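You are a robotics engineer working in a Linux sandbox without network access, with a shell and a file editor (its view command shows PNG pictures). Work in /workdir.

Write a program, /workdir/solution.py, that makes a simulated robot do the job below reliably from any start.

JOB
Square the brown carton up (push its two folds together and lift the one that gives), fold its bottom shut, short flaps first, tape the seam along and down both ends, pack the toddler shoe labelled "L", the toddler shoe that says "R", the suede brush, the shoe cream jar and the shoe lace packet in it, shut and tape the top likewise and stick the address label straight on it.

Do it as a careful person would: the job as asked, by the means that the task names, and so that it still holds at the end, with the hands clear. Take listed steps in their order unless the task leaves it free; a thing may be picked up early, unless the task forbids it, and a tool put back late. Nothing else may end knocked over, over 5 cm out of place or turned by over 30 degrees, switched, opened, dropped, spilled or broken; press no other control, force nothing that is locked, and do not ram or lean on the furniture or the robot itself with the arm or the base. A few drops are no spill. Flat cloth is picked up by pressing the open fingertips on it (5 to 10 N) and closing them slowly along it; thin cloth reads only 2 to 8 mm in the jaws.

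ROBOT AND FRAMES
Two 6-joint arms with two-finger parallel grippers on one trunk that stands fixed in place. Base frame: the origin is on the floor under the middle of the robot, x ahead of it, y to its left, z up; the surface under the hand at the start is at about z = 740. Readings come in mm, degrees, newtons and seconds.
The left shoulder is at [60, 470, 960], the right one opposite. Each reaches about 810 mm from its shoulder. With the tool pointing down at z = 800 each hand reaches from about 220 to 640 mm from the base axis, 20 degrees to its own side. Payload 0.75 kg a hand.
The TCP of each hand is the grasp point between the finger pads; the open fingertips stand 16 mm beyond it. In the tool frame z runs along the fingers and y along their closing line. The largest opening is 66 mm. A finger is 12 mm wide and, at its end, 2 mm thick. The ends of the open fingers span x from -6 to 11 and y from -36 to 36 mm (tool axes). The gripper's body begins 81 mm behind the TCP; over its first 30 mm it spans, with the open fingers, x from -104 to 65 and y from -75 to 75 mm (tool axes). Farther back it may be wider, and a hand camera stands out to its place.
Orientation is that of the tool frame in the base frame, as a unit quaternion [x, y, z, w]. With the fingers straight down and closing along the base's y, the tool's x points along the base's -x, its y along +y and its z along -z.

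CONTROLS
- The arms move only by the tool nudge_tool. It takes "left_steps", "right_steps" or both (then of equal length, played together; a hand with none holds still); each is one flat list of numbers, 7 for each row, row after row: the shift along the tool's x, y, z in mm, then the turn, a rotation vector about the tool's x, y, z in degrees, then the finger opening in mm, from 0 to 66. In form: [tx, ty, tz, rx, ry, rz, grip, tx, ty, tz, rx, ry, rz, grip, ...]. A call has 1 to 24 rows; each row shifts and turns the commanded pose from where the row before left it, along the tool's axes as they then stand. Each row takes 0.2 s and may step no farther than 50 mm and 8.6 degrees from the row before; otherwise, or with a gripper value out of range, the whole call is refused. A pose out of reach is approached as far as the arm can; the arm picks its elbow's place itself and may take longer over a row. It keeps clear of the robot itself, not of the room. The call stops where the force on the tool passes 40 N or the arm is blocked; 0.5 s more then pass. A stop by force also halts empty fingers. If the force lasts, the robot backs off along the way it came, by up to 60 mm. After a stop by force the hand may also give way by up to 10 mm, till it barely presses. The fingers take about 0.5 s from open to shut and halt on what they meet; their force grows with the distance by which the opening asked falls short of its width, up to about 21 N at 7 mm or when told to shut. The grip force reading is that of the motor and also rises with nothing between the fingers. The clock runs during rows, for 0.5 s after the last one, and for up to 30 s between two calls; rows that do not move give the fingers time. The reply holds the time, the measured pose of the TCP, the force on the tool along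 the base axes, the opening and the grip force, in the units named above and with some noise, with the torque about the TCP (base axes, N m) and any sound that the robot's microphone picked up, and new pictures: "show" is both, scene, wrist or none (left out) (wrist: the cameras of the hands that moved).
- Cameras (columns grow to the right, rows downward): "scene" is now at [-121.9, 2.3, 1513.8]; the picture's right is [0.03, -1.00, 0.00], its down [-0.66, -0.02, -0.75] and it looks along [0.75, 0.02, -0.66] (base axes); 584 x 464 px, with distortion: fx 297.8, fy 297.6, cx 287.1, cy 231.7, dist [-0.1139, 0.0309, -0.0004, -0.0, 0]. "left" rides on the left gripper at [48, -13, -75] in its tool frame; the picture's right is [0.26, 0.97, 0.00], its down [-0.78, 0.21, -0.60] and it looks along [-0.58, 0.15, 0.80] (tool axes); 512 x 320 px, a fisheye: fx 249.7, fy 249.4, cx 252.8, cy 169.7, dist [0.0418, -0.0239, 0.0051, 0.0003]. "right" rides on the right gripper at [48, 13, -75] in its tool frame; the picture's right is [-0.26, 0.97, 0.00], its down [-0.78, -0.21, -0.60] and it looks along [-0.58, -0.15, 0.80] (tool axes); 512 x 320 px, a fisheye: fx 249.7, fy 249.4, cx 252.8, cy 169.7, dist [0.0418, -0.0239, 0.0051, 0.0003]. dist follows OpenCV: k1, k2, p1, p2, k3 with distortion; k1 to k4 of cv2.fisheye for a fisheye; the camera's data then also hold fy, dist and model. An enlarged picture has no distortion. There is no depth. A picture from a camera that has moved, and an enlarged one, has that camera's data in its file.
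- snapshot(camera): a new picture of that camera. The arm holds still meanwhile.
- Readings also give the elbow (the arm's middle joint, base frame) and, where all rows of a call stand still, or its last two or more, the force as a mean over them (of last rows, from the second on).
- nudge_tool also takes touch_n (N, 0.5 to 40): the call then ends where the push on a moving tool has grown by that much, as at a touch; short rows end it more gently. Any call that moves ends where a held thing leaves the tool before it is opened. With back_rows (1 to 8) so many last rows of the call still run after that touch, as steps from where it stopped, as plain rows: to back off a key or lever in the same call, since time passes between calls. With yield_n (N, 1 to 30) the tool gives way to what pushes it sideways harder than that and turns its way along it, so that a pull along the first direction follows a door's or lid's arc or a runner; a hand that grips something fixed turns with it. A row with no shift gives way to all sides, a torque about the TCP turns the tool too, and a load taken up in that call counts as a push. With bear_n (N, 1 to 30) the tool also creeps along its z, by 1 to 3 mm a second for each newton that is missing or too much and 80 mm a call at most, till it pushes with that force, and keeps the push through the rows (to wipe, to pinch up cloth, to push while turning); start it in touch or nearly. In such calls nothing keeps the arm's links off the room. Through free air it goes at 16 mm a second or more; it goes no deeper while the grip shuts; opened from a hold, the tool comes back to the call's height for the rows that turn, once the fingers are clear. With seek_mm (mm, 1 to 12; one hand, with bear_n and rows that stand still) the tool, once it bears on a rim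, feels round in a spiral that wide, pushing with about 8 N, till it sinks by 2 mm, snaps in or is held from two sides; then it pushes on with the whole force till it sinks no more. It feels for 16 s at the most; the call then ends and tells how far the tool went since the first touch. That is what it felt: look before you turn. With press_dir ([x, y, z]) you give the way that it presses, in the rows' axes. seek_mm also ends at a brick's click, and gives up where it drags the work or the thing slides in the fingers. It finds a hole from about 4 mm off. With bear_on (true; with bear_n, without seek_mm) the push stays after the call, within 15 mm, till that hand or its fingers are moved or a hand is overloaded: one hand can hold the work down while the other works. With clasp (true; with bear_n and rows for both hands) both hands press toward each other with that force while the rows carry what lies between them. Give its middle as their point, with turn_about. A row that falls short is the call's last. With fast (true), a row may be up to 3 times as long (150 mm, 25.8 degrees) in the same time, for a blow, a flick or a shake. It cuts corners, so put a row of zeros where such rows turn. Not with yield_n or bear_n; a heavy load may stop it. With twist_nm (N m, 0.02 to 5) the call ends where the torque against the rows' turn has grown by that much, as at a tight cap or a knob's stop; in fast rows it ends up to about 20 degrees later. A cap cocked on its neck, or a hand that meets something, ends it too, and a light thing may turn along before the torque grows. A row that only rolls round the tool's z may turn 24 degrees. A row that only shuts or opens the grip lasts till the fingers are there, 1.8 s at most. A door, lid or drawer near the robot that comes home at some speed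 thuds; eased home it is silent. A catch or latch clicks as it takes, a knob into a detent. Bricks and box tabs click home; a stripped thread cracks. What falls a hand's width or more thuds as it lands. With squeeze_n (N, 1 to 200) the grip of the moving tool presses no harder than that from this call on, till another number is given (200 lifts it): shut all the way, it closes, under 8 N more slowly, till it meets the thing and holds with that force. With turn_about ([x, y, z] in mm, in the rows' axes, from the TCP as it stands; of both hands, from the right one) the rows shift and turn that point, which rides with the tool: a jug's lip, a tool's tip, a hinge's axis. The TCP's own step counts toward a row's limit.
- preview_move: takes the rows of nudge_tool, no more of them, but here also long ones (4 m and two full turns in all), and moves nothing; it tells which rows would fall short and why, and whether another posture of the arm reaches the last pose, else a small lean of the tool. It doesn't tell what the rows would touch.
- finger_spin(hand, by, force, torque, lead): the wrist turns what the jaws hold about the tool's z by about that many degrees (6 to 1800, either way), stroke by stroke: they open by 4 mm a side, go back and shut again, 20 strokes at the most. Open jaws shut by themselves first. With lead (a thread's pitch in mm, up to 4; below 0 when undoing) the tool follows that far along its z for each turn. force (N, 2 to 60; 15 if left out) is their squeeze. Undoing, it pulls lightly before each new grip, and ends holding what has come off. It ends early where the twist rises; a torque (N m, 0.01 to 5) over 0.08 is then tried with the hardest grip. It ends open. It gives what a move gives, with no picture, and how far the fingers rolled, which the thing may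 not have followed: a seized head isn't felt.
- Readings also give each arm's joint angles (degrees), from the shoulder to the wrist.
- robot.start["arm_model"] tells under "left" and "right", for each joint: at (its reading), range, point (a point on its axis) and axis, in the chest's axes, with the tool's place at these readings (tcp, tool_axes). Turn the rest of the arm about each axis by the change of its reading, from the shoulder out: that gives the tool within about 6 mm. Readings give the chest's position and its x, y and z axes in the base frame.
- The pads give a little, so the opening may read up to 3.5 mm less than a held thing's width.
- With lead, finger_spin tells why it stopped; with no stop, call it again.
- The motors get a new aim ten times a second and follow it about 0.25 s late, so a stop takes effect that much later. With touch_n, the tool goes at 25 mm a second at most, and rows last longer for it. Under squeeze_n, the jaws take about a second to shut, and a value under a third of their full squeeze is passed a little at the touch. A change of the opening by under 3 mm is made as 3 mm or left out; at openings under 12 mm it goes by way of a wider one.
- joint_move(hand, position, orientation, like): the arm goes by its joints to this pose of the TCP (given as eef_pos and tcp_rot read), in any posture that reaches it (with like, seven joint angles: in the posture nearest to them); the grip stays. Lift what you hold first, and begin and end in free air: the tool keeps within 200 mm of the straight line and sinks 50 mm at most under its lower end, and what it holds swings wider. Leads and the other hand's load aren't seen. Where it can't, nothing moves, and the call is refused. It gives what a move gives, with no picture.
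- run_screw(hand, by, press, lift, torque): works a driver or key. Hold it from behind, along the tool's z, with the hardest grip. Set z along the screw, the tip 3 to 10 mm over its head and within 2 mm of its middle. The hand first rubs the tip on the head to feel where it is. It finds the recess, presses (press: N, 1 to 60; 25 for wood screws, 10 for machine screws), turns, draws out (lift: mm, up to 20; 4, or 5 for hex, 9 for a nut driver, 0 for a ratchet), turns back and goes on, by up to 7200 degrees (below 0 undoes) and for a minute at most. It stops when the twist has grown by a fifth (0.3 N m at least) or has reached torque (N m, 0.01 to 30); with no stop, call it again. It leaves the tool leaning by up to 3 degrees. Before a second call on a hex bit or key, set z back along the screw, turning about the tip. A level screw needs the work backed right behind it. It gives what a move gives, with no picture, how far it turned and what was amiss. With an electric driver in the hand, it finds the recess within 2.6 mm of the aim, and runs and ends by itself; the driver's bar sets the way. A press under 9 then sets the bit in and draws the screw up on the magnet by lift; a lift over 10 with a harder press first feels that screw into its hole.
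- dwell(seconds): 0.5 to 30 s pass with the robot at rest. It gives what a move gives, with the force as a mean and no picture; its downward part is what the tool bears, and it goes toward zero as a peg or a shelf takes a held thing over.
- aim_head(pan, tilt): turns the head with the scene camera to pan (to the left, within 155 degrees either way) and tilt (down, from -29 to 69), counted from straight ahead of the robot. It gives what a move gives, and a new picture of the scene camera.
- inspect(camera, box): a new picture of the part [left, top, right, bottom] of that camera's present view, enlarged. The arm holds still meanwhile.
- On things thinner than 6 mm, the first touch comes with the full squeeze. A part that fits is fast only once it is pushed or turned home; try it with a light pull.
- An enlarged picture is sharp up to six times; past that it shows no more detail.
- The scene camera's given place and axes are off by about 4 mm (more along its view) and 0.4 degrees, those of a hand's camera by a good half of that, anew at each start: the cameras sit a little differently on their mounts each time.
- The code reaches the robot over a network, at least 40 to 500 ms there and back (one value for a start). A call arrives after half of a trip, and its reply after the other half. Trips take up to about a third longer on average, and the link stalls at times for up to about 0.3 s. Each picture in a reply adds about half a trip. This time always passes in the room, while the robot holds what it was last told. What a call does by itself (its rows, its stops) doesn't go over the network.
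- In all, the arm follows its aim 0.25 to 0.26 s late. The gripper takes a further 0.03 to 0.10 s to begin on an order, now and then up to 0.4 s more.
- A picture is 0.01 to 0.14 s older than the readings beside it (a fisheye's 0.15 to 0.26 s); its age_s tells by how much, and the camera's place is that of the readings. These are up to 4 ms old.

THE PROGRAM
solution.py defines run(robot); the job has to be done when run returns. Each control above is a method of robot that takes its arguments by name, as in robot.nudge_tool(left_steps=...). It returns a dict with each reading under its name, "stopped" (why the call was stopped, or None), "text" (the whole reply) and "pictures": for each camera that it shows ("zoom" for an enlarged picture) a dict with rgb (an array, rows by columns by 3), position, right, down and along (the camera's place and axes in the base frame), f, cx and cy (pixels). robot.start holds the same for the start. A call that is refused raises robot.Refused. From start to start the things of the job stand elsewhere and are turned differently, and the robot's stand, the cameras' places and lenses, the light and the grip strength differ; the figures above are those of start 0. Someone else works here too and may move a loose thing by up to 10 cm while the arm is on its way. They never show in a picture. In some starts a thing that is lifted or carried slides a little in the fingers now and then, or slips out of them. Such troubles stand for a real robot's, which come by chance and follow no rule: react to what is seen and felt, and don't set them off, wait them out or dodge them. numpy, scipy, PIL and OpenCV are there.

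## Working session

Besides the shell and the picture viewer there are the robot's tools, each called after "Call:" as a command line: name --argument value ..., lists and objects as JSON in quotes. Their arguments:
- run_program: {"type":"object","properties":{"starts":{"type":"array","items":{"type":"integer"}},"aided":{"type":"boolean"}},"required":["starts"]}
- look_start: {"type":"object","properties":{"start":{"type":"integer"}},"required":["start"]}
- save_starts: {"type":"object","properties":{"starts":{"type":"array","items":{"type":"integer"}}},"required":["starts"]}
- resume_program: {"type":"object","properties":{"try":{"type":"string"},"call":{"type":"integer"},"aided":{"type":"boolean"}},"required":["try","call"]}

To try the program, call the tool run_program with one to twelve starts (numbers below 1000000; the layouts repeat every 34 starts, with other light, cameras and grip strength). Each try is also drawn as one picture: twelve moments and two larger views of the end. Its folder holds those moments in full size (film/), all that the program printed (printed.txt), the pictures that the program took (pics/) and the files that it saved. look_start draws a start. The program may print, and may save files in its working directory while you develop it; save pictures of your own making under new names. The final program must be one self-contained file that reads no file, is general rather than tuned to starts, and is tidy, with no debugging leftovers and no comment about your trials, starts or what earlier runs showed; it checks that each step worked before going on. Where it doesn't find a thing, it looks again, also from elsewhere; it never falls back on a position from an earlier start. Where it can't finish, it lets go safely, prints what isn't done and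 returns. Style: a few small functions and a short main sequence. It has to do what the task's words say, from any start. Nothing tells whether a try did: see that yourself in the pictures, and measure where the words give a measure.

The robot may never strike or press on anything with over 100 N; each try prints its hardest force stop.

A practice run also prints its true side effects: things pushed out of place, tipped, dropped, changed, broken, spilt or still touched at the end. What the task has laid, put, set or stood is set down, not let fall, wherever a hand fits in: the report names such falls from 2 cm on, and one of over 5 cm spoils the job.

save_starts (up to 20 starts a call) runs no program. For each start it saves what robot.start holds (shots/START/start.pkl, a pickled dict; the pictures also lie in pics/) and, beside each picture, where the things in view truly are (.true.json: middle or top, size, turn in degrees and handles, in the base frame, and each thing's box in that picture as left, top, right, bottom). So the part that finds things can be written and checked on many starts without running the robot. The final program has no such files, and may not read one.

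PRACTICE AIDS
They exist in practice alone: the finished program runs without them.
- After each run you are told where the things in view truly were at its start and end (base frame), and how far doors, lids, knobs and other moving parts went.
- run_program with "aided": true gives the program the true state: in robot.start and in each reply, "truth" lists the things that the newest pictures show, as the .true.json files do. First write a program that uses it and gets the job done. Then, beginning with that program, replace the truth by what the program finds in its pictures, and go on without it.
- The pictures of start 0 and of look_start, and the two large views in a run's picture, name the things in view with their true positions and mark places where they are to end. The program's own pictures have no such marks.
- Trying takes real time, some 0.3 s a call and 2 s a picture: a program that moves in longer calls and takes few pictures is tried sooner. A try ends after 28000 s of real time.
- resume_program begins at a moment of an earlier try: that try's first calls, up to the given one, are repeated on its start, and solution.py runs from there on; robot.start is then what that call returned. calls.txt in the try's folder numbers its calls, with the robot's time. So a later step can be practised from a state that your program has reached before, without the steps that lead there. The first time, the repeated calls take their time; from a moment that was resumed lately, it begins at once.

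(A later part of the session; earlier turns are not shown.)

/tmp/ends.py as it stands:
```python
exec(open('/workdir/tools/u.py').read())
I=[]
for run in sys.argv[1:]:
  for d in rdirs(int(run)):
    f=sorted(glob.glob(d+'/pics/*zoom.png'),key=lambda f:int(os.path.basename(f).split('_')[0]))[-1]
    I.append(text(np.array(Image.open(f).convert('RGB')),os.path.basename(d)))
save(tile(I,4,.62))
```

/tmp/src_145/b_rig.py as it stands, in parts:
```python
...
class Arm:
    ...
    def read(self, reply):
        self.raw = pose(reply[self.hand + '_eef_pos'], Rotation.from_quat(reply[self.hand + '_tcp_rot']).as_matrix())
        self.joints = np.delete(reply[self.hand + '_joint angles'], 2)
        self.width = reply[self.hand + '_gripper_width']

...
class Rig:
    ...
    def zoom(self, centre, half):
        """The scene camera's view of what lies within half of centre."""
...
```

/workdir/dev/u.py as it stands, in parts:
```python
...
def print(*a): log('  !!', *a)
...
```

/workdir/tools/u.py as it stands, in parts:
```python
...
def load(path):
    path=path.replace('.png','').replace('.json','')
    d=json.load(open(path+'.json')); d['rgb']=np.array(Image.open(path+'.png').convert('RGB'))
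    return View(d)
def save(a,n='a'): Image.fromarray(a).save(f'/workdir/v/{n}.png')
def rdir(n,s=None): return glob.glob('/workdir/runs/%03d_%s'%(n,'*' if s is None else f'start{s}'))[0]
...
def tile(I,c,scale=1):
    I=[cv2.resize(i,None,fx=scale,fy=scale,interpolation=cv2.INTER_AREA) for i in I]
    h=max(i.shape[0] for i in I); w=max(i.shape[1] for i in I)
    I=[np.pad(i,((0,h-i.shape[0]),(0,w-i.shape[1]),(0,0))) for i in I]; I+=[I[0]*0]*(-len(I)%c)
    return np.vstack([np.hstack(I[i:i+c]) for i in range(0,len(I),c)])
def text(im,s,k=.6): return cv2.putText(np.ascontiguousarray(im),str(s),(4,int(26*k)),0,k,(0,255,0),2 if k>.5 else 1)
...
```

Call:
run_program --starts '[6811,6812,6813,6814,6815,6816,6817,6818,6819,6820]'

```text
start 6811: the program ran to its end; ended at 961 s after 523 calls; force stops 0; side effects: none; picture: runs/145_start6811/film.png
truly, at the start (base frame, mm): toddler shoe middle [421.0, 435.0, 762.0], turned 0.0 degrees; brown carton inside top [446.0, 150.0, 828.0], turned -90.0 degrees; toddler shoe middle [628.0, 525.0, 762.0], turned 92.0 degrees; suede brush middle [641.0, 346.0, 754.0], turned -95.0 degrees; shoe cream jar middle [717.0, 429.0, 759.0], turned -109.0 degrees; shoe lace packet middle [546.0, 458.0, 751.0], turned 126.0 degrees; address label middle [561.0, -400.0, 815.0], turned -90.0 degrees; brown carton back bottom flap middle [397.0, -20.0, 752.0], turned to 0.0 degrees (shut 90.0, open 0.0); brown carton back wall middle [491.0, -20.0, 752.0], turned to 178.0 degrees (shut 90.0, open 0.0); brown carton front bottom flap middle [397.0, 150.0, 742.0], turned to 0.0 degrees (shut 90.0, open 0.0); brown carton left bottom flap middle [401.0, 185.0, 749.0], turned to 0.0 degrees (shut 90.0, open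 0.0); brown carton left wall middle [491.0, 185.0, 749.0], turned to 2.0 degrees (shut 90.0, open 0.0); brown carton back top flap middle [585.0, -20.0, 752.0], turned to 0.0 degrees (shut 90.0, open 0.0); brown carton front top flap middle [585.0, 150.0, 742.0], turned to 0.0 degrees (shut 90.0, open 0.0); brown carton left top flap middle [581.0, 185.0, 749.0], turned to 0.0 degrees (shut 90.0, open 0.0); red tape gun middle [505.0, -248.0, 769.0], turned 5.0 degrees
truly, at the end (base frame, mm): brown carton middle [361.0, -90.0, 792.0], turned 148.0 degrees; shoe cream jar middle [363.0, 15.0, 766.0], turned 68.0 degrees; shoe lace packet middle [315.0, -25.0, 758.0], turned -34.0 degrees; address label middle [397.0, -58.0, 845.0], turned -121.0 degrees; label feeder middle [587.0, -400.0, 777.0], turned -90.0 degrees
truly, parts that move: brown carton back bottom flap turns from 90 (shut) to 0 (open) degrees: 0 at the start, -2.6 to 90.3 on the way, 90 at the end; brown carton back wall turns from 90 (shut) to 0 (open) degrees: 178 at the start, 87.8 to 178 on the way, 92.3 at the end; brown carton front bottom flap turns from 90 (shut) to 0 (open) degrees: 0 at the start, -2 to 90.3 on the way, 90 at the end; brown carton left bottom flap turns from 90 (shut) to 0 (open) degrees: 0 at the start, 0 to 113.6 on the way, 89.7 at the end; brown carton left wall turns from 90 (shut) to 0 (open) degrees: 2 at the start, 2 to 92.2 on the way, 87.7 at the end; brown carton back top flap turns from 90 (shut) to 0 (open) degrees: 0 at the start, 0 to 90.3 on the way, 90.2 at the end; brown carton front top flap turns from 90 (shut) to 0 (open) degrees: 0 at the start, -1.3 to 90.3 on the way, 90.2 at the end; brown carton left top flap turns from 90 (shut) to 0 (open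) degrees: 0 at the start, 0 to 118.7 on the way, 90 at the end
Trouble while trying to pack the third thing: the packet is not where it was
All done.

start 6812: the program ran to its end; ended at 890 s after 461 calls; force stops 0; side effects: none; picture: runs/145_start6812/film.png
truly, at the start (base frame, mm): brown carton middle [441.0, 100.0, 742.0], turned -90.0 degrees; toddler shoe middle [371.0, 385.0, 762.0], turned 0.0 degrees; brown carton inside top [396.0, 100.0, 828.0], turned -90.0 degrees; toddler shoe middle [669.0, 396.0, 762.0], turned -71.0 degrees; suede brush middle [504.0, 267.0, 754.0], turned -34.0 degrees; shoe cream jar middle [558.0, 453.0, 759.0], turned -73.0 degrees; shoe lace packet middle [606.0, 263.0, 751.0], turned -88.0 degrees; address label middle [511.0, -450.0, 815.0], turned -90.0 degrees; brown carton back bottom flap middle [347.0, -70.0, 752.0], turned to 0.0 degrees (shut 90.0, open 0.0); brown carton front bottom flap middle [347.0, 100.0, 742.0], turned to 0.0 degrees (shut 90.0, open 0.0); brown carton back wall middle [441.0, -70.0, 752.0], turned to 178.0 degrees (shut 90.0, open 0.0); brown carton left bottom flap middle [351.0, 135.0, 749.0], turned to 0.0 degrees (shut 90.0, open 0.0); brown carton left wall middle [441.0, 135.0, 749.0], turned to 2.0 degrees (shut 90.0, open 0.0); brown carton back top flap middle [535.0, -70.0, 752.0], turned to 0.0 degrees (shut 90.0, open 0.0); brown carton front top flap middle [535.0, 100.0, 742.0], turned to 0.0 degrees (shut 90.0, open 0.0); brown carton left top flap middle [531.0, 135.0, 749.0], turned to 0.0 degrees (shut 90.0, open 0.0)
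truly, at the end (base frame, mm): brown carton middle [375.0, -112.0, 792.0], turned 151.0 degrees; suede brush middle [328.0, -53.0, 761.0], turned -30.0 degrees; shoe lace packet middle [356.0, -16.0, 758.0], turned 153.0 degrees; address label middle [401.0, -75.0, 845.0], turned -118.0 degrees; label feeder middle [537.0, -450.0, 777.0], turned -90.0 degrees; red tape gun middle [457.0, -305.0, 769.0], turned 5.0 degrees
truly, parts that move: brown carton back bottom flap turns from 90 (shut) to 0 (open) degrees: 0 at the start, -2.5 to 90.3 on the way, 90 at the end; brown carton front bottom flap turns from 90 (shut) to 0 (open) degrees: 0 at the start, -1.8 to 90.3 on the way, 90 at the end; brown carton back wall turns from 90 (shut) to 0 (open) degrees: 178 at the start, 87.9 to 178 on the way, 92.3 at the end; brown carton left bottom flap turns from 90 (shut) to 0 (open) degrees: 0 at the start, 0 to 116.5 on the way, 89.7 at the end; brown carton left wall turns from 90 (shut) to 0 (open) degrees: 2 at the start, 2 to 92.1 on the way, 87.7 at the end; brown carton back top flap turns from 90 (shut) to 0 (open) degrees: 0 at the start, 0 to 90.3 on the way, 90.1 at the end; brown carton front top flap turns from 90 (shut) to 0 (open) degrees: 0 at the start, -2.6 to 90.3 on the way, 90.2 at the end; brown carton left top flap turns from 90 (shut) to 0 (open) degrees: 0 at the start, 0 to 121.8 on the way, 89.9 at the end
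All done.

start 6813: the program ran to its end; ended at 815 s after 458 calls; force stops 0; side effects: none; picture: runs/145_start6813/film.png
truly, at the start (base frame, mm): brown carton middle [441.0, 150.0, 742.0], turned -90.0 degrees; toddler shoe middle [371.0, 435.0, 762.0], turned 0.0 degrees; brown carton inside top [396.0, 150.0, 828.0], turned -90.0 degrees; toddler shoe middle [371.0, 345.0, 762.0], turned 0.0 degrees; suede brush middle [600.0, 522.0, 754.0], turned -69.0 degrees; shoe cream jar middle [493.0, 466.0, 759.0], turned 170.0 degrees; shoe lace packet middle [631.0, 392.0, 751.0], turned 68.0 degrees; address label middle [511.0, -400.0, 815.0], turned -90.0 degrees; brown carton back bottom flap middle [347.0, -20.0, 752.0], turned to 0.0 degrees (shut 90.0, open 0.0); brown carton back wall middle [441.0, -20.0, 752.0], turned to 178.0 degrees (shut 90.0, open 0.0); brown carton front bottom flap middle [347.0, 150.0, 742.0], turned to 0.0 degrees (shut 90.0, open 0.0); brown carton back top flap middle [535.0, -20.0, 752.0], turned to 0.0 degrees (shut 90.0, open 0.0); brown carton left bottom flap middle [351.0, 185.0, 749.0], turned to 0.0 degrees (shut 90.0, open 0.0); brown carton left wall middle [441.0, 185.0, 749.0], turned to 2.0 degrees (shut 90.0, open 0.0); red tape gun middle [455.0, -248.0, 769.0], turned 5.0 degrees; brown carton left top flap middle [531.0, 185.0, 749.0], turned to 0.0 degrees (shut 90.0, open 0.0)
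truly, at the end (base frame, mm): brown carton middle [349.0, -96.0, 792.0], turned 151.0 degrees; suede brush middle [298.0, -38.0, 761.0], turned 148.0 degrees; shoe lace packet middle [323.0, 6.0, 758.0], turned 151.0 degrees; address label middle [398.0, -70.0, 845.0], turned -118.0 degrees; label feeder middle [537.0, -400.0, 777.0], turned -90.0 degrees; red tape gun middle [455.0, -247.0, 769.0], turned 7.0 degrees
truly, parts that move: brown carton back bottom flap turns from 90 (shut) to 0 (open) degrees: 0 at the start, -2.6 to 90.3 on the way, 90 at the end; brown carton back wall turns from 90 (shut) to 0 (open) degrees: 178 at the start, 88.4 to 178 on the way, 92.3 at the end; brown carton front bottom flap turns from 90 (shut) to 0 (open) degrees: 0 at the start, -2 to 90.3 on the way, 90 at the end; brown carton back top flap turns from 90 (shut) to 0 (open) degrees: 0 at the start, 0 to 90.3 on the way, 90.2 at the end; brown carton left bottom flap turns from 90 (shut) to 0 (open) degrees: 0 at the start, 0 to 119.7 on the way, 89.7 at the end; brown carton left wall turns from 90 (shut) to 0 (open) degrees: 2 at the start, 2 to 91.6 on the way, 87.7 at the end; brown carton left top flap turns from 90 (shut) to 0 (open) degrees: 0 at the start, 0 to 118.6 on the way, 90 at the end; brown carton front top flap turns from 90 (shut) to 0 (open) degrees: 0 at the start, -2.6 to 90.4 on the way, 90.3 at the end
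All done.

start 6814: the program ran to its end; ended at 845 s after 458 calls; force stops 0; side effects: none; picture: runs/145_start6814/film.png
truly, at the start (base frame, mm): brown carton middle [441.0, 100.0, 742.0], turned -90.0 degrees; toddler shoe middle [371.0, 385.0, 762.0], turned 0.0 degrees; brown carton inside top [396.0, 100.0, 828.0], turned -90.0 degrees; toddler shoe middle [524.0, 276.0, 762.0], turned 19.0 degrees; suede brush middle [663.0, 342.0, 754.0], turned -45.0 degrees; shoe cream jar middle [418.0, 470.0, 759.0], turned -177.0 degrees; shoe lace packet middle [545.0, 447.0, 751.0], turned -123.0 degrees; address label middle [511.0, -450.0, 815.0], turned -90.0 degrees; brown carton back bottom flap middle [347.0, -70.0, 752.0], turned to 0.0 degrees (shut 90.0, open 0.0); brown carton back wall middle [441.0, -70.0, 752.0], turned to 178.0 degrees (shut 90.0, open 0.0); brown carton front bottom flap middle [347.0, 100.0, 742.0], turned to 0.0 degrees (shut 90.0, open 0.0); brown carton left bottom flap middle [351.0, 135.0, 749.0], turned to 0.0 degrees (shut 90.0, open 0.0); brown carton left wall middle [441.0, 135.0, 749.0], turned to 2.0 degrees (shut 90.0, open 0.0); brown carton back top flap middle [535.0, -70.0, 752.0], turned to 0.0 degrees (shut 90.0, open 0.0); brown carton front top flap middle [535.0, 100.0, 742.0], turned to 0.0 degrees (shut 90.0, open 0.0); brown carton left top flap middle [531.0, 135.0, 749.0], turned to 0.0 degrees (shut 90.0, open 0.0)
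truly, at the end (base frame, mm): brown carton middle [367.0, -107.0, 792.0], turned 152.0 degrees; brown carton inside top [407.0, -30.0, 748.0], turned 152.0 degrees; suede brush middle [355.0, 5.0, 761.0], turned 150.0 degrees; shoe cream jar middle [338.0, -54.0, 766.0], turned 159.0 degrees; address label middle [392.0, -66.0, 845.0], turned -117.0 degrees; label feeder middle [537.0, -450.0, 777.0], turned -90.0 degrees; red tape gun middle [457.0, -300.0, 769.0], turned 4.0 degrees
truly, parts that move: brown carton back bottom flap turns from 90 (shut) to 0 (open) degrees: 0 at the start, -2.6 to 90.3 on the way, 90 at the end; brown carton back wall turns from 90 (shut) to 0 (open) degrees: 178 at the start, 87 to 178 on the way, 92.3 at the end; brown carton front bottom flap turns from 90 (shut) to 0 (open) degrees: 0 at the start, -1.8 to 90.3 on the way, 90 at the end; brown carton left bottom flap turns from 90 (shut) to 0 (open) degrees: 0 at the start, 0 to 114.6 on the way, 89.7 at the end; brown carton left wall turns from 90 (shut) to 0 (open) degrees: 2 at the start, 2 to 93 on the way, 87.7 at the end; brown carton back top flap turns from 90 (shut) to 0 (open) degrees: 0 at the start, -0.4 to 90.3 on the way, 90.1 at the end; brown carton front top flap turns from 90 (shut) to 0 (open) degrees: 0 at the start, -0.6 to 90.3 on the way, 90.2 at the end; brown carton left top flap turns from 90 (shut) to 0 (open) degrees: 0 at the start, 0 to 120.2 on the way, 89.9 at the end
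All done.

start 6815: the program ran to its end; ended at 932 s after 484 calls; force stops 0; side effects: none; picture: runs/145_start6815/film.png
truly, at the start (base frame, mm): brown carton middle [421.0, 76.0, 742.0], turned -75.0 degrees; toddler shoe middle [454.0, 350.0, 762.0], turned -2.0 degrees; brown carton inside top [378.0, 64.0, 828.0], turned -75.0 degrees; toddler shoe middle [429.0, 449.0, 762.0], turned -6.0 degrees; suede brush middle [308.0, 328.0, 754.0], turned -126.0 degrees; shoe cream jar middle [618.0, 338.0, 759.0], turned -11.0 degrees; shoe lace packet middle [612.0, 244.0, 751.0], turned -119.0 degrees; address label middle [552.0, -480.0, 815.0], turned -88.0 degrees; brown carton back bottom flap middle [374.0, -112.0, 752.0], turned to 0.0 degrees (shut 90.0, open 0.0); brown carton front bottom flap middle [331.0, 52.0, 742.0], turned to 0.0 degrees (shut 90.0, open 0.0); brown carton back wall middle [465.0, -88.0, 752.0], turned to 178.0 degrees (shut 90.0, open 0.0); brown carton left bottom flap middle [325.0, 87.0, 749.0], turned to 0.0 degrees (shut 90.0, open 0.0); brown carton left wall middle [412.0, 110.0, 749.0], turned to 2.0 degrees (shut 90.0, open 0.0); brown carton back top flap middle [556.0, -64.0, 752.0], turned to 0.0 degrees (shut 90.0, open 0.0); brown carton front top flap middle [512.0, 100.0, 742.0], turned to 0.0 degrees (shut 90.0, open 0.0); brown carton left top flap middle [499.0, 133.0, 749.0], turned to 0.0 degrees (shut 90.0, open 0.0)
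truly, at the end (base frame, mm): brown carton middle [367.0, -107.0, 792.0], turned 150.0 degrees; suede brush middle [315.0, -51.0, 761.0], turned 150.0 degrees; shoe lace packet middle [342.0, -6.0, 758.0], turned 150.0 degrees; address label middle [393.0, -68.0, 845.0], turned -119.0 degrees; label feeder middle [578.0, -479.0, 777.0], turned -88.0 degrees
truly, parts that move: brown carton back bottom flap turns from 90 (shut) to 0 (open) degrees: 0 at the start, -2.5 to 90.3 on the way, 90 at the end; brown carton front bottom flap turns from 90 (shut) to 0 (open) degrees: 0 at the start, -1.8 to 90.3 on the way, 90 at the end; brown carton back wall turns from 90 (shut) to 0 (open) degrees: 178 at the start, 88.2 to 178 on the way, 92.3 at the end; brown carton left bottom flap turns from 90 (shut) to 0 (open) degrees: 0 at the start, 0 to 117.3 on the way, 89.7 at the end; brown carton left wall turns from 90 (shut) to 0 (open) degrees: 2 at the start, 2 to 91.8 on the way, 87.7 at the end; brown carton back top flap turns from 90 (shut) to 0 (open) degrees: 0 at the start, 0 to 90.3 on the way, 90.2 at the end; brown carton front top flap turns from 90 (shut) to 0 (open) degrees: 0 at the start, -2.4 to 90.3 on the way, 90.2 at the end; brown carton left top flap turns from 90 (shut) to 0 (open) degrees: 0 at the start, 0 to 121.3 on the way, 89.9 at the end
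Trouble while trying to pack the third thing: the brush is not in the fingers
All done.

start 6816: the program ran to its end; ended at 848 s after 471 calls; force stops 0; side effects: none; picture: runs/145_start6816/film.png
truly, at the start (base frame, mm): brown carton middle [389.0, 17.0, 742.0], turned -92.0 degrees; toddler shoe middle [383.0, 346.0, 762.0], turned -18.0 degrees; brown carton inside top [344.0, 18.0, 828.0], turned -92.0 degrees; toddler shoe middle [383.0, 211.0, 762.0], turned 157.0 degrees; suede brush middle [559.0, 191.0, 754.0], turned -103.0 degrees; shoe cream jar middle [645.0, 308.0, 759.0], turned -124.0 degrees; shoe lace packet middle [527.0, 397.0, 751.0], turned 84.0 degrees; address label middle [558.0, -517.0, 815.0], turned -120.0 degrees; brown carton left wall middle [390.0, 52.0, 749.0], turned to 2.0 degrees (shut 90.0, open 0.0); brown carton left bottom flap middle [300.0, 55.0, 749.0], turned to 0.0 degrees (shut 90.0, open 0.0); brown carton left top flap middle [480.0, 48.0, 749.0], turned to 0.0 degrees (shut 90.0, open 0.0); brown carton front bottom flap middle [295.0, 20.0, 742.0], turned to 0.0 degrees (shut 90.0, open 0.0); brown carton back bottom flap middle [288.0, -150.0, 752.0], turned to 0.0 degrees (shut 90.0, open 0.0); brown carton front top flap middle [483.0, 13.0, 742.0], turned to 0.0 degrees (shut 90.0, open 0.0); brown carton back wall middle [382.0, -153.0, 752.0], turned to 178.0 degrees (shut 90.0, open 0.0); brown carton back top flap middle [476.0, -157.0, 752.0], turned to 0.0 degrees (shut 90.0, open 0.0)
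truly, at the end (base frame, mm): brown carton middle [374.0, -106.0, 792.0], turned 150.0 degrees; suede brush middle [326.0, -50.0, 761.0], turned 147.0 degrees; shoe lace packet middle [350.0, -4.0, 758.0], turned -29.0 degrees; address label middle [398.0, -67.0, 845.0], turned -119.0 degrees; red tape gun middle [491.0, -346.0, 769.0], turned 4.0 degrees; label feeder middle [581.0, -530.0, 777.0], turned -120.0 degrees; fan grille middle [448.0, 758.0, 752.0], turned -90.0 degrees
truly, parts that move: brown carton left wall turns from 90 (shut) to 0 (open) degrees: 2 at the start, 2 to 92 on the way, 87.7 at the end; brown carton left bottom flap turns from 90 (shut) to 0 (open) degrees: 0 at the start, 0 to 120.5 on the way, 89.7 at the end; brown carton left top flap turns from 90 (shut) to 0 (open) degrees: 0 at the start, 0 to 119.5 on the way, 89.9 at the end; brown carton front bottom flap turns from 90 (shut) to 0 (open) degrees: 0 at the start, -1.9 to 90.3 on the way, 90 at the end; brown carton back bottom flap turns from 90 (shut) to 0 (open) degrees: 0 at the start, -2.5 to 90.3 on the way, 90 at the end; brown carton front top flap turns from 90 (shut) to 0 (open) degrees: 0 at the start, -3.5 to 90.4 on the way, 90.2 at the end; brown carton back wall turns from 90 (shut) to 0 (open) degrees: 178 at the start, 88 to 178 on the way, 92.3 at the end; brown carton back top flap turns from 90 (shut) to 0 (open) degrees: 0 at the start, 0 to 90.3 on the way, 90.2 at the end
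Trouble while trying to pack the fourth thing: the jar is not in the fingers
All done.

start 6817: the program ran to its end; ended at 1022 s after 548 calls; force stops 5, the hardest at 40 N; side effects: none; picture: runs/145_start6817/film.png
truly, at the start (base frame, mm): toddler shoe middle [472.0, 487.0, 762.0], turned -13.0 degrees; brown carton inside top [442.0, 161.0, 828.0], turned -83.0 degrees; toddler shoe middle [789.0, 498.0, 762.0], turned -165.0 degrees; suede brush middle [712.0, 224.0, 754.0], turned -114.0 degrees; shoe cream jar middle [647.0, 489.0, 759.0], turned 27.0 degrees; shoe lace packet middle [510.0, 348.0, 751.0], turned -4.0 degrees; address label middle [565.0, -377.0, 815.0], turned -82.0 degrees; brown carton back bottom flap middle [415.0, -13.0, 752.0], turned to 0.0 degrees (shut 90.0, open 0.0); brown carton back wall middle [508.0, -1.0, 752.0], turned to 178.0 degrees (shut 90.0, open 0.0); brown carton front bottom flap middle [393.0, 155.0, 742.0], turned to 0.0 degrees (shut 90.0, open 0.0); brown carton left bottom flap middle [393.0, 191.0, 749.0], turned to 0.0 degrees (shut 90.0, open 0.0); brown carton left wall middle [482.0, 202.0, 749.0], turned to 2.0 degrees (shut 90.0, open 0.0); brown carton back top flap middle [601.0, 10.0, 752.0], turned to 0.0 degrees (shut 90.0, open 0.0); brown carton front top flap middle [580.0, 179.0, 742.0], turned to 0.0 degrees (shut 90.0, open 0.0); brown carton left top flap middle [571.0, 213.0, 749.0], turned to 0.0 degrees (shut 90.0, open 0.0); red tape gun middle [587.0, -212.0, 769.0], turned -2.0 degrees
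truly, at the end (base frame, mm): brown carton middle [423.0, -23.0, 792.0], turned 178.0 degrees; toddler shoe middle [478.0, 94.0, 769.0], turned -3.0 degrees; toddler shoe middle [475.0, 23.0, 769.0], turned 176.0 degrees; suede brush middle [360.0, 71.0, 761.0], turned 177.0 degrees; address label middle [565.0, -377.0, 815.0], turned -82.0 degrees; brown carton back top flap middle [423.0, 151.0, 886.0], turned to -0.9 degrees (shut 90.0, open 0.0); label feeder middle [591.0, -373.0, 777.0], turned -82.0 degrees
truly, parts that move: brown carton back bottom flap turns from 90 (shut) to 0 (open) degrees: 0 at the start, -2.5 to 90.3 on the way, 90 at the end; brown carton back wall turns from 90 (shut) to 0 (open) degrees: 178 at the start, 87.9 to 178 on the way, 92.3 at the end; brown carton front bottom flap turns from 90 (shut) to 0 (open) degrees: 0 at the start, -1.8 to 90.3 on the way, 90 at the end; brown carton left bottom flap turns from 90 (shut) to 0 (open) degrees: 0 at the start, 0 to 116.8 on the way, 89.7 at the end; brown carton left wall turns from 90 (shut) to 0 (open) degrees: 2 at the start, 2 to 92.1 on the way, 87.7 at the end; brown carton back top flap turns from 90 (shut) to 0 (open) degrees: 0 at the start, -1.1 to 2.3 on the way, -0.9 at the end; brown carton front top flap turns from 90 (shut) to 0 (open) degrees: 0 at the start, -2.7 to 57.3 on the way, 30.5 at the end; brown carton left top flap turns from 90 (shut) to 0 (open) degrees: 0 at the start, 0 to 118.8 on the way, 88.5 at the end
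Trouble while trying to fold a long flap of the top: stopped in row 6 (left hand): the force on the tool passed its limit at 40 N (the readings are from after the stop); the commanded pose is now the measured one
Trouble while trying to fold a long flap of the top: stopped in row 6 (left hand): the force on the tool passed its limit at 40 N (the readings are from after the stop); the commanded pose is now the measured one
Trouble while trying to fold a long flap of the top: stopped in row 5 (right hand): the force on the tool passed its limit at 40 N (the readings are from after the stop); the commanded pose is now the measured one
Trouble while trying to fold a long flap of the top: stopped in row 6 (left hand): the force on the tool passed its limit at 40 N (the readings are from after the stop); the commanded pose is now the measured one
Trouble while trying to fold a long flap of the top: stopped in row 6 (left hand): the force on the tool passed its limit at 40 N (the readings are from after the stop); the commanded pose is now the measured one
Not done: fold a long flap of the top; fold the last flap of the top; tape the top; fetch the label; stick the label on; press the label down

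start 6818: the program ran to its end; ended at 880 s after 496 calls; force stops 0; side effects: none; picture: runs/145_start6818/film.png
truly, at the start (base frame, mm): brown carton middle [443.0, 7.0, 742.0], turned -101.0 degrees; toddler shoe middle [316.0, 316.0, 762.0], turned 21.0 degrees; brown carton inside top [400.0, 16.0, 828.0], turned -101.0 degrees; toddler shoe middle [344.0, 214.0, 762.0], turned -2.0 degrees; suede brush middle [655.0, 150.0, 754.0], turned 149.0 degrees; shoe cream jar middle [483.0, 209.0, 759.0], turned -144.0 degrees; shoe lace packet middle [584.0, 358.0, 751.0], turned 87.0 degrees; address label middle [444.0, -560.0, 815.0], turned -98.0 degrees; brown carton back bottom flap middle [318.0, -141.0, 752.0], turned to 0.0 degrees (shut 90.0, open 0.0); brown carton back wall middle [410.0, -160.0, 752.0], turned to 178.0 degrees (shut 90.0, open 0.0); brown carton front bottom flap middle [351.0, 25.0, 742.0], turned to 0.0 degrees (shut 90.0, open 0.0); brown carton left bottom flap middle [362.0, 59.0, 749.0], turned to 0.0 degrees (shut 90.0, open 0.0); brown carton left wall middle [450.0, 41.0, 749.0], turned to 2.0 degrees (shut 90.0, open 0.0); brown carton back top flap middle [502.0, -178.0, 752.0], turned to 0.0 degrees (shut 90.0, open 0.0); brown carton front top flap middle [535.0, -12.0, 742.0], turned to 0.0 degrees (shut 90.0, open 0.0); brown carton left top flap middle [538.0, 24.0, 749.0], turned to 0.0 degrees (shut 90.0, open 0.0)
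truly, at the end (base frame, mm): brown carton middle [366.0, -107.0, 792.0], turned 150.0 degrees; suede brush middle [354.0, 7.0, 761.0], turned -30.0 degrees; shoe cream jar middle [335.0, -58.0, 766.0], turned -178.0 degrees; address label middle [390.0, -72.0, 845.0], turned -120.0 degrees; red tape gun middle [409.0, -394.0, 769.0], turned 6.0 degrees; label feeder middle [470.0, -563.0, 777.0], turned -98.0 degrees; fan grille middle [398.0, 708.0, 752.0], turned -90.0 degrees; timer knob middle [483.0, 658.0, 750.0], turned -140.0 degrees; shoe nozzle middle [534.0, 731.0, 789.0], turned -82.0 degrees
truly, parts that move: brown carton back bottom flap turns from 90 (shut) to 0 (open) degrees: 0 at the start, -2.6 to 90.3 on the way, 90 at the end; brown carton back wall turns from 90 (shut) to 0 (open) degrees: 178 at the start, 83.2 to 178 on the way, 92.3 at the end; brown carton front bottom flap turns from 90 (shut) to 0 (open) degrees: 0 at the start, -2.1 to 90.3 on the way, 90 at the end; brown carton left bottom flap turns from 90 (shut) to 0 (open) degrees: 0 at the start, 0 to 117.5 on the way, 89.7 at the end; brown carton left wall turns from 90 (shut) to 0 (open) degrees: 2 at the start, 2 to 96.8 on the way, 87.7 at the end; brown carton back top flap turns from 90 (shut) to 0 (open) degrees: 0 at the start, 0 to 90.3 on the way, 90.2 at the end; brown carton front top flap turns from 90 (shut) to 0 (open) degrees: 0 at the start, -2.4 to 90.3 on the way, 90.2 at the end; brown carton left top flap turns from 90 (shut) to 0 (open) degrees: 0 at the start, 0 to 120.7 on the way, 89.9 at the end
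All done.

start 6819: the program ran to its end; ended at 1040 s after 487 calls; force stops 0; side effects: none; picture: runs/145_start6819/film.png
truly, at the start (base frame, mm): toddler shoe middle [366.0, 306.0, 762.0], turned -3.0 degrees; brown carton inside top [386.0, -3.0, 828.0], turned -100.0 degrees; toddler shoe middle [350.0, 192.0, 762.0], turned -10.0 degrees; suede brush middle [627.0, 211.0, 754.0], turned -73.0 degrees; shoe cream jar middle [625.0, 339.0, 759.0], turned 15.0 degrees; shoe lace packet middle [547.0, 274.0, 751.0], turned -93.0 degrees; address label middle [414.0, -578.0, 815.0], turned -99.0 degrees; brown carton back bottom flap middle [308.0, -161.0, 752.0], turned to 0.0 degrees (shut 90.0, open 0.0); brown carton back wall middle [400.0, -178.0, 752.0], turned to 178.0 degrees (shut 90.0, open 0.0); fan grille middle [448.0, 708.0, 752.0], turned -90.0 degrees; fan wheel middle [443.0, 818.0, 753.0], turned -90.0 degrees; brown carton front bottom flap middle [338.0, 6.0, 742.0], turned to 0.0 degrees (shut 90.0, open 0.0); brown carton left bottom flap middle [348.0, 40.0, 749.0], turned to 0.0 degrees (shut 90.0, open 0.0); brown carton back top flap middle [493.0, -194.0, 752.0], turned to 0.0 degrees (shut 90.0, open 0.0); brown carton left wall middle [436.0, 24.0, 749.0], turned to 2.0 degrees (shut 90.0, open 0.0); brown carton front top flap middle [522.0, -27.0, 742.0], turned to 0.0 degrees (shut 90.0, open 0.0)
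truly, at the end (base frame, mm): brown carton middle [348.0, -121.0, 792.0], turned 144.0 degrees; suede brush middle [348.0, -5.0, 761.0], turned 144.0 degrees; shoe cream jar middle [323.0, -68.0, 766.0], turned -171.0 degrees; address label middle [390.0, -72.0, 845.0], turned -35.0 degrees; label feeder middle [440.0, -583.0, 777.0], turned -99.0 degrees; red tape gun middle [432.0, -380.0, 769.0], turned 12.0 degrees; fan grille middle [448.0, 708.0, 752.0], turned -90.0 degrees; timer knob middle [533.0, 658.0, 750.0], turned -140.0 degrees
truly, parts that move: brown carton back bottom flap turns from 90 (shut) to 0 (open) degrees: 0 at the start, -2.6 to 90.3 on the way, 90 at the end; brown carton back wall turns from 90 (shut) to 0 (open) degrees: 178 at the start, 83.6 to 178 on the way, 92.3 at the end; brown carton front bottom flap turns from 90 (shut) to 0 (open) degrees: 0 at the start, -2 to 90.3 on the way, 90 at the end; brown carton left bottom flap turns from 90 (shut) to 0 (open) degrees: 0 at the start, 0 to 118.9 on the way, 89.7 at the end; brown carton back top flap turns from 90 (shut) to 0 (open) degrees: 0 at the start, 0 to 90.3 on the way, 90.2 at the end; brown carton left wall turns from 90 (shut) to 0 (open) degrees: 2 at the start, 2 to 96.4 on the way, 87.7 at the end; brown carton front top flap turns from 90 (shut) to 0 (open) degrees: 0 at the start, -2.1 to 90.3 on the way, 90.2 at the end; brown carton left top flap turns from 90 (shut) to 0 (open) degrees: 0 at the start, 0 to 119.4 on the way, 89.9 at the end
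All done.

start 6820: the program ran to its end; ended at 943 s after 508 calls; force stops 0; side effects: none; picture: runs/145_start6820/film.png
truly, at the start (base frame, mm): toddler shoe middle [401.0, 458.0, 762.0], turned 1.0 degrees; brown carton inside top [431.0, 121.0, 828.0], turned -86.0 degrees; toddler shoe middle [411.0, 307.0, 762.0], turned -12.0 degrees; suede brush middle [598.0, 312.0, 754.0], turned 35.0 degrees; shoe cream jar middle [542.0, 537.0, 759.0], turned -61.0 degrees; shoe lace packet middle [706.0, 307.0, 751.0], turned 142.0 degrees; address label middle [386.0, -451.0, 815.0], turned -82.0 degrees; brown carton back bottom flap middle [393.0, -52.0, 752.0], turned to 0.0 degrees (shut 90.0, open 0.0); brown carton back wall middle [486.0, -46.0, 752.0], turned to 178.0 degrees (shut 90.0, open 0.0); brown carton front bottom flap middle [382.0, 118.0, 742.0], turned to 0.0 degrees (shut 90.0, open 0.0); brown carton left bottom flap middle [384.0, 153.0, 749.0], turned to 0.0 degrees (shut 90.0, open 0.0); brown carton back top flap middle [580.0, -40.0, 752.0], turned to 0.0 degrees (shut 90.0, open 0.0); brown carton left wall middle [474.0, 158.0, 749.0], turned to 2.0 degrees (shut 90.0, open 0.0); red tape gun middle [442.0, -270.0, 769.0], turned -4.0 degrees; brown carton front top flap middle [570.0, 129.0, 742.0], turned to 0.0 degrees (shut 90.0, open 0.0); brown carton left top flap middle [564.0, 164.0, 749.0], turned to 0.0 degrees (shut 90.0, open 0.0)
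truly, at the end (base frame, mm): brown carton middle [367.0, -108.0, 792.0], turned 148.0 degrees; brown carton inside top [412.0, -34.0, 748.0], turned 148.0 degrees; suede brush middle [319.0, -48.0, 761.0], turned 149.0 degrees; shoe lace packet middle [348.0, -6.0, 758.0], turned -30.0 degrees; address label middle [403.0, -79.0, 845.0], turned -120.0 degrees; label feeder middle [412.0, -448.0, 777.0], turned -82.0 degrees; red tape gun middle [442.0, -266.0, 769.0], turned -4.0 degrees
truly, parts that move: brown carton back bottom flap turns from 90 (shut) to 0 (open) degrees: 0 at the start, -2.5 to 90.1 on the way, 90 at the end; brown carton back wall turns from 90 (shut) to 0 (open) degrees: 178 at the start, 87.6 to 178 on the way, 92.3 at the end; brown carton front bottom flap turns from 90 (shut) to 0 (open) degrees: 0 at the start, -1.7 to 90.3 on the way, 90 at the end; brown carton left bottom flap turns from 90 (shut) to 0 (open) degrees: 0 at the start, 0 to 120.4 on the way, 89.7 at the end; brown carton back top flap turns from 90 (shut) to 0 (open) degrees: 0 at the start, 0 to 90.3 on the way, 90.2 at the end; brown carton left wall turns from 90 (shut) to 0 (open) degrees: 2 at the start, 2 to 92.4 on the way, 87.7 at the end; brown carton front top flap turns from 90 (shut) to 0 (open) degrees: 0 at the start, -2.2 to 90.4 on the way, 90.2 at the end; brown carton left top flap turns from 90 (shut) to 0 (open) degrees: 0 at the start, 0 to 117.8 on the way, 89.9 at the end
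The tape gun has slipped out of the fingers.
Trouble while trying to tape the bottom: stopped in row 13 (right hand): the held thing left the tool; the commanded pose is now the measured one
All done.
```

```bash
cd /workdir && python3 /tmp/ends.py 145 && cp v/a.png v/ends145.png; grep -n "def fold_right_long" -B42 -A50 src/g_fold.py; tail -75 runs/145_start6817/calls.txt | awk '{printf "%s:%s:%s ", $1,$2,substr($4,1,5)}'; ls runs/145_start6817/pics/*.png | tail -32 | xargs -n1 basename | tr '\n' ' '
```

```text
159-    rig.settle('left')
160-    expect(1 < rig.jaws('left', 0) < 8, 'the long flap is not in the fingers')
161-    rig.move(left=way[1:], speed=100)
162-    rig.settle('left')
163-    rig.move(left=raised(goal, -4) @ pinch, speed=40, rest=2)
164-    rig.jaws('left', 30)
165-    rig.move(left=[back(rig.left.aim, 80), shifted(back(rig.left.aim, 80), vec(0, 150, 30))])
166-
167-
168-# ---------------------------------------------------------------- shutting the flaps that point up
169-
170-def on_short(work, side, a):
171-    """The right fingertip on the far short flap, the left one on the near flap."""
172-    tip = on_flap(NEAR if side > 0 else FAR, a, np.interp(a, (60, 120), (66, 58)), -40 * side)
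173-    lean = (-60, np.interp(a, (35, 110), (45, 58)), -90) if side > 0 else (-10, np.interp(a, (35, 110), (56, 68)))
174-    return work @ point(tip, *lean)
175-
176-
177-def sink_shorts(rig, work, start):
178-    """Folds both short flaps at once, so that the carton stays put, and well past level, so that they spring back less."""
179-    angles = np.linspace(start - 18, 124, 14)
180-    for hand, side in SIDE.items():
181-        rig.go(hand, [raised(back(on_short(work, side, angles[0]), 30), 20)] + [on_short(work, side, a) for a in angles], grip=0)
182-    unmoved(rig)
183-    rig.move(**both(lambda s: on_short(work, s, angles[0])))
184-    rig.settle(*SIDE)
185-    rig.move(speed=50, rest=15, **both(lambda s: [on_short(work, s, a) for a in angles]))
186-    rig.move(speed=90, **both(lambda s: [back(on_short(work, s, 100), 25), back(on_short(work, s, 60), 60)]))
187-    rig.move(**both(lambda s: shifted(rig.arms['left' if s > 0 else 'right'].aim, 110 * s * work[:3, 0] + 20 * UP)))
188-
189-
190-def wedge(work, s, h, lean=0):
191-    return work @ move_by(-15, s, 47 + h) @ turn(AHEAD, -lean) @ point((0, 0, 0), 180, 75)
192-
193-
194-def on_long_edge(work, side, a, press=14):
195-    """A finger's flank on the edge of a long flap."""
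196-    tip = on_flap(90 - 90 * side, a, 86.4, 82 if side < 0 else 45, 2) + UP * (8 - press)
197-    lean = (25, np.interp(a, (15, 55, 95), (10, 24, 40))) if side < 0 else (190, np.interp(a, (15, 90), (10, 22)), 180)
198-    return back(work @ point(tip, *lean), -20)
199-
200-
201:def fold_right_long(rig, work):
202-    """The left hand's open fingers hold both short flaps down till the right long flap is over them."""
203-    edge = lambda a, press=14: on_long_edge(work, -1, a, press)
204-    way = [wedge(work, 90, 150, 30), wedge(work, 10, 60, 14), wedge(work, 0, 15)]
205-    rig.go('right', [raised(back(edge(0), 90), 50), edge(0, -15)] + [edge(a) for a in range(0, 96, 10)], grip=0)
206-    rig.go('left', way + [wedge(work, 0, -35)], grip=66)
207-    unmoved(rig)
208-    rig.move(left=way)
209-    rig.settle('left')
210-    rig.move(left=wedge(work, 0, -34), speed=35)
211-    rig.move(right=edge(0, -15))
212-    rig.settle('right')
213-    rig.move(right=[edge(a) for a in (0, 5, 10, 15, 22, 30, 38, 45)], speed=35)
214-    expect((rig.right.tcp - rig.right.aim)[2, 3] < 30, 'the long flap does not give')
215-    rig.jaws('left', 20)
216-    rig.move(left=way[::-1] + [shifted(way[0], work[:3, 0] * 200)])
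217-    rig.move(right=[edge(a) for a in range(55, 96, 10)], speed=45, rest=5)
218-    rig.move(right=[edge(70, -10), edge(50, -30), edge(50, -55)])
219-
220-
221-def fold_left_long(rig, work):
222-    """Folds the left long flap down beside the right one; the left hand stays on both."""
223-    hold = lambda a, h=0: work @ point(on_flap(180, a, 58, 45) + UP * h, 25, 45)
224-    edge = lambda a, press=14: on_long_edge(work, 1, a, press)
225-    rig.go('left', [raised(back(edge(0), 90), 50), edge(0, -15)] + [edge(a) for a in range(0, 91, 10)], grip=0)
226-    rig.go('right', [hold(40, 45), hold(90, -10)], grip=0)
227-    unmoved(rig)
228-    rig.move(left=edge(0, -15), right=hold(40, 15))
229-    rig.settle(*SIDE)
230-    rig.move(right=[hold(a) for a in range(40, 91, 10)] + [hold(90, -10)], speed=45)
231-    rig.move(left=[edge(a) for a in (0, 5, 10, 15, 22, 30, 38, 45, 60, 75, 90)], speed=35, rest=1)
232-    away = back(raised(rig.right.aim, 40), 60)
233-    rig.move(right=[away, shifted(away, vec(-20, -120, 20))])
234-
235-
236-def turned(work, goal, a):
237-    """The line between the two hands, on the way of turning the carton over."""
238-    middle = blend(work, pose((*goal[:2, 3], work[2, 3]), goal[:3, :3]), np.interp(a, (20, 140), (0, 1)))
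239-    return raised(middle, np.interp(a, (0, 12, 40, 140, 168, 180), (0, 45, 72, 72, 30, -9)) - 28)
240-
241-
242-def clasp(line, side, a=0, out=0):
243-    """A hand against a long wall, the left one rolled by a."""
244-    if side < 0:
245-        return line @ point((-88.5 - out, 0, 12), 0, 28)
246-    return line @ turn(AHEAD, a) @ point((88.5 + out, 0, 0), 180, np.interp(a, (0, 90, 180), (17, 0, -13)), 180)
247-
248-
249-def carry(rig, way):
250-    """Clasps the carton between the open left hand and the right fingertips, and takes it along the way: (line, roll)."""
251-    hands = lambda n, out, h=0: both(lambda s: raised(clasp(way[n][0], s, way[n][1], out), h))
474:880.2:nudge 475:883.2:joint 476:883.4:inspe 477:887.8:joint 478:890.0:joint 479:890.2:inspe 480:894.7:nudge 481:895.8:nudge 482:897.9:nudge 483:899.4:nudge 484:900.5:nudge 485:901.6:nudge 486:906.1:nudge 487:908.0:nudge 488:909.8:nudge 489:911.5:nudge 490:912.8:nudge 491:915.3:joint 492:916.9:nudge 493:918.0:nudge 494:920.5:joint 495:920.7:inspe 496:925.1:joint 497:927.2:joint 498:929.3:joint 499:929.5:inspe 500:933.0:nudge 501:934.2:nudge 502:935.3:nudge 503:937.6:nudge 504:939.3:nudge 505:941.0:nudge 506:942.7:nudge 507:945.0:nudge 508:945.2:inspe 509:948.7:joint 510:950.2:joint 511:952.3:joint 512:952.5:inspe 513:957.3:nudge 514:958.4:nudge 515:960.5:nudge 516:962.0:nudge 517:963.1:nudge 518:964.2:nudge 519:968.7:nudge 520:970.6:nudge 521:972.5:nudge 522:974.7:nudge 523:977.3:joint 524:978.8:nudge 525:979.9:nudge 526:982.3:joint 527:984.6:joint 528:985.5:joint 529:986.5:joint 530:989.2:joint 531:991.0:nudge 532:994.5:joint 533:995.6:nudge 534:996.7:nudge 535:997.8:nudge 536:999.5:nudge 537:1000.6:nudge 538:1001.7:nudge 539:1003.8:nudge 540:1007.3:nudge 541:1008.8:nudge 542:1010.3:nudge 543:1013.5:joint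 544:1014.6:nudge 545:1015.8:joint 546:1017.5:nudge 547:1018.8:nudge 548:1021.5:joint 334_zoom.png 336_left.png 348_zoom.png 360_zoom.png 361_zoom.png 363_left.png 381_zoom.png 383_left.png 395_zoom.png 407_zoom.png 408_zoom.png 410_left.png 420_zoom.png 422_left.png 433_zoom.png 435_left.png 446_zoom.png 461_zoom.png 469_zoom.png 475_zoom.png 491_zoom.png 495_zoom.png 510_zoom.png 514_zoom.png 528_zoom.png 531_zoom.png 548_zoom.png 552_zoom.png 561_zoom.png 565_zoom.png 585_right.png 599_right.png 
```

View /workdir/v/ends145.png

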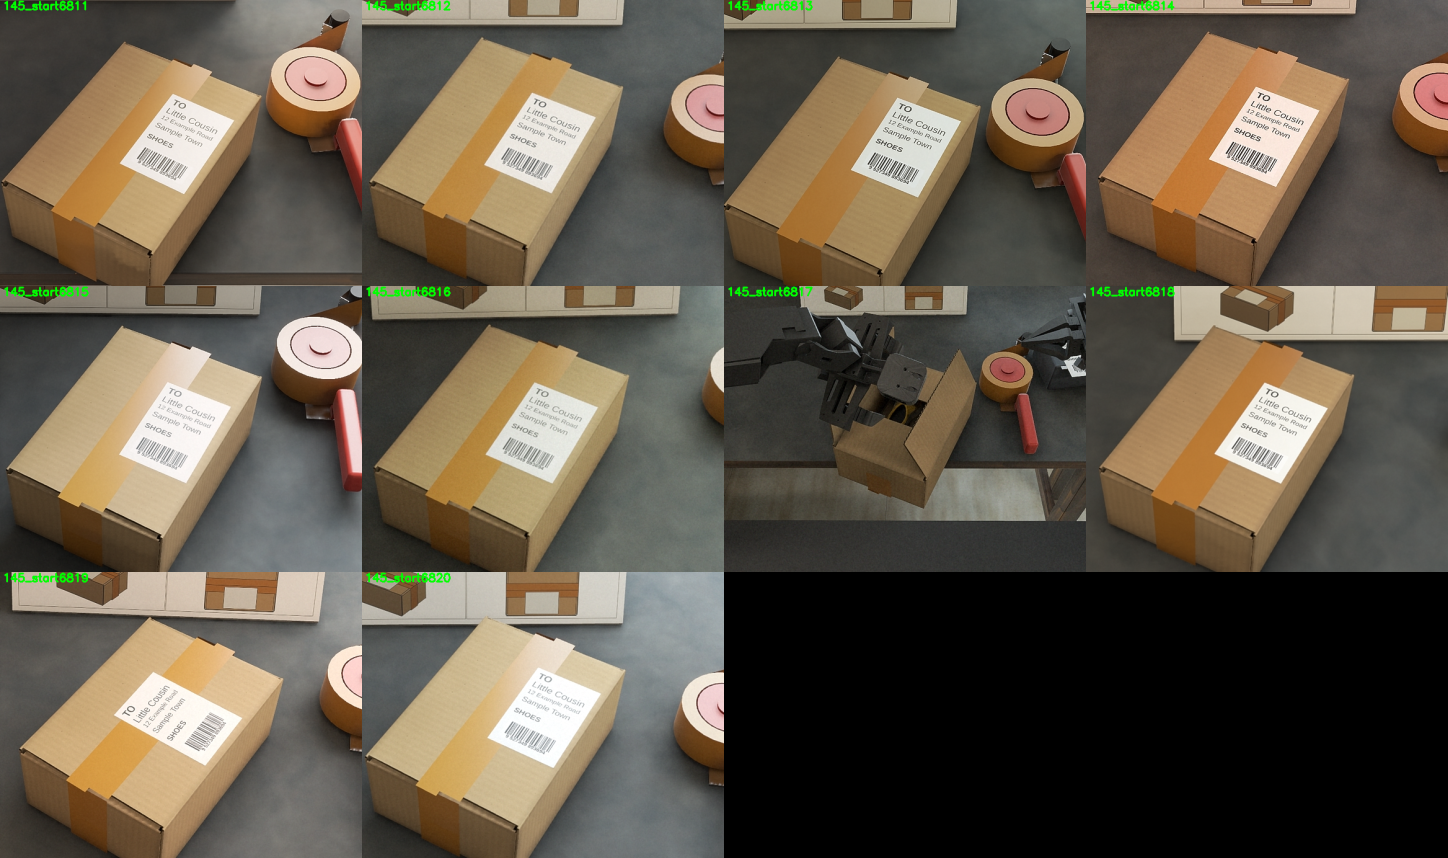

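```bash
cd /workdir && cat > /tmp/v6.py <<'E'
exec(open('/workdir/tools/u.py').read())
d=rdir(145,6817)
fs=[f for f in sorted(glob.glob(d+'/pics/*zoom.png')) if 395<=int(os.path.basename(f)[:3])]
print([os.path.basename(f) for f in fs])
save(tile([text(load(f).rgb,os.path.basename(f)) for f in fs[:16]],4,0.72),'b')
E
python3 /tmp/v6.py; sed -n 395,474p runs/145_start6817/calls.txt | awk '{printf "%s:%s:%s ", $1,$2,substr($4,1,5)}'; grep -n "def carry(" -A26 src/g_fold.py
```

```text
['395_zoom.png', '407_zoom.png', '408_zoom.png', '420_zoom.png', '433_zoom.png', '446_zoom.png', '461_zoom.png', '469_zoom.png', '475_zoom.png', '491_zoom.png', '495_zoom.png', '510_zoom.png', '514_zoom.png', '528_zoom.png', '531_zoom.png', '548_zoom.png', '552_zoom.png', '561_zoom.png', '565_zoom.png']
395:728.4:joint 396:729.6:joint 397:730.8:joint 398:731.0:inspe 399:733.8:nudge 400:734.9:nudge 401:736.0:nudge 402:737.7:nudge 403:738.8:nudge 404:740.3:nudge 405:741.6:nudge 406:744.5:nudge 407:746.5:joint 408:748.5:joint 409:750.2:joint 410:751.5:joint 411:753.7:joint 412:753.9:inspe 413:755.4:nudge 414:756.5:nudge 415:757.6:nudge 416:763.2:nudge 417:767.5:nudge 418:769.8:nudge 419:771.5:nudge 420:771.7:inspe 421:776.1:joint 422:778.2:joint 423:780.5:joint 424:782.8:joint 425:783.0:inspe 426:786.7:nudge 427:787.9:nudge 428:790.0:nudge 429:791.5:nudge 430:792.6:nudge 431:797.1:nudge 432:799.0:nudge 433:800.9:nudge 434:802.8:nudge 435:804.5:nudge 436:807.2:joint 437:808.7:nudge 438:809.8:nudge 439:812.1:joint 440:814.4:joint 441:814.6:inspe 442:818.6:joint 443:820.9:joint 444:821.1:inspe 445:826.8:nudge 446:828.9:nudge 447:830.4:nudge 448:831.5:nudge 449:832.6:nudge 450:837.1:nudge 451:838.8:nudge 452:840.7:nudge 453:842.6:nudge 454:844.3:joint 455:846.2:joint 456:847.8:nudge 457:848.9:nudge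 458:851.4:joint 459:851.6:inspe 460:855.6:joint 461:857.7:joint 462:859.8:joint 463:860.0:inspe 464:863.4:nudge 465:864.5:nudge 466:865.6:nudge 467:867.9:nudge 468:870.4:nudge 469:872.1:nudge 470:873.6:nudge 471:874.9:nudge 472:877.4:joint 473:879.1:nudge 474:880.2:nudge 249:def carry(rig, way):
250-    """Clasps the carton between the open left hand and the right fingertips, and takes it along the way: (line, roll)."""
251-    hands = lambda n, out, h=0: both(lambda s: raised(clasp(way[n][0], s, way[n][1], out), h))
252-    for hand, side in SIDE.items():
253-        path = [hands(0, 50, 130)[hand], hands(0, 25)[hand]] + [clasp(line, side, a) for line, a in way]
254-        rig.go(hand, path, grip=66 * (side > 0))
255-    unmoved(rig)
256-    rig.move(**hands(0, 20))
257-    rig.settle(*SIDE)
258-    rig.move(speed=25, rest=1, **hands(0, -12))
259-    rig.move(speed=70, spin=30, **both(lambda s: [clasp(line, s, a, -12) for line, a in way[1:-1]]))
260-    rig.move(speed=30, rest=1, **hands(-1, -12))
261-    rig.move(speed=40, **hands(-1, 25, 4))
262-    rig.move(**hands(-1, 60, 180))
263-
264-
265-def turning(work, goal):
266-    """The left hand rolls the carton over, against the right fingertips as a pivot."""
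267-    way = [(turned(work, goal, a), a) for a in (0, 4, 8, 12, *range(20, 165, 10), 168, 174, 180)]
268-    return way + [(raised(way[-1][0], -20), 180)]
269-
270-
271-def moving(work, goal):
272-    """The left hand is rolled over for the upright carton, so that it clears the table."""
273-    h, roll = (-5, 0) if work[2, 3] > TABLE + 2 * UPRIGHT else (28, 180)
274-    way = [raised(t, 16) for t in densely([work, goal], 2 + int(gap(work, goal) / 25))]
275-    return [(raised(t, h), roll) for t in [work] + way + [raised(goal, -6)]]
```

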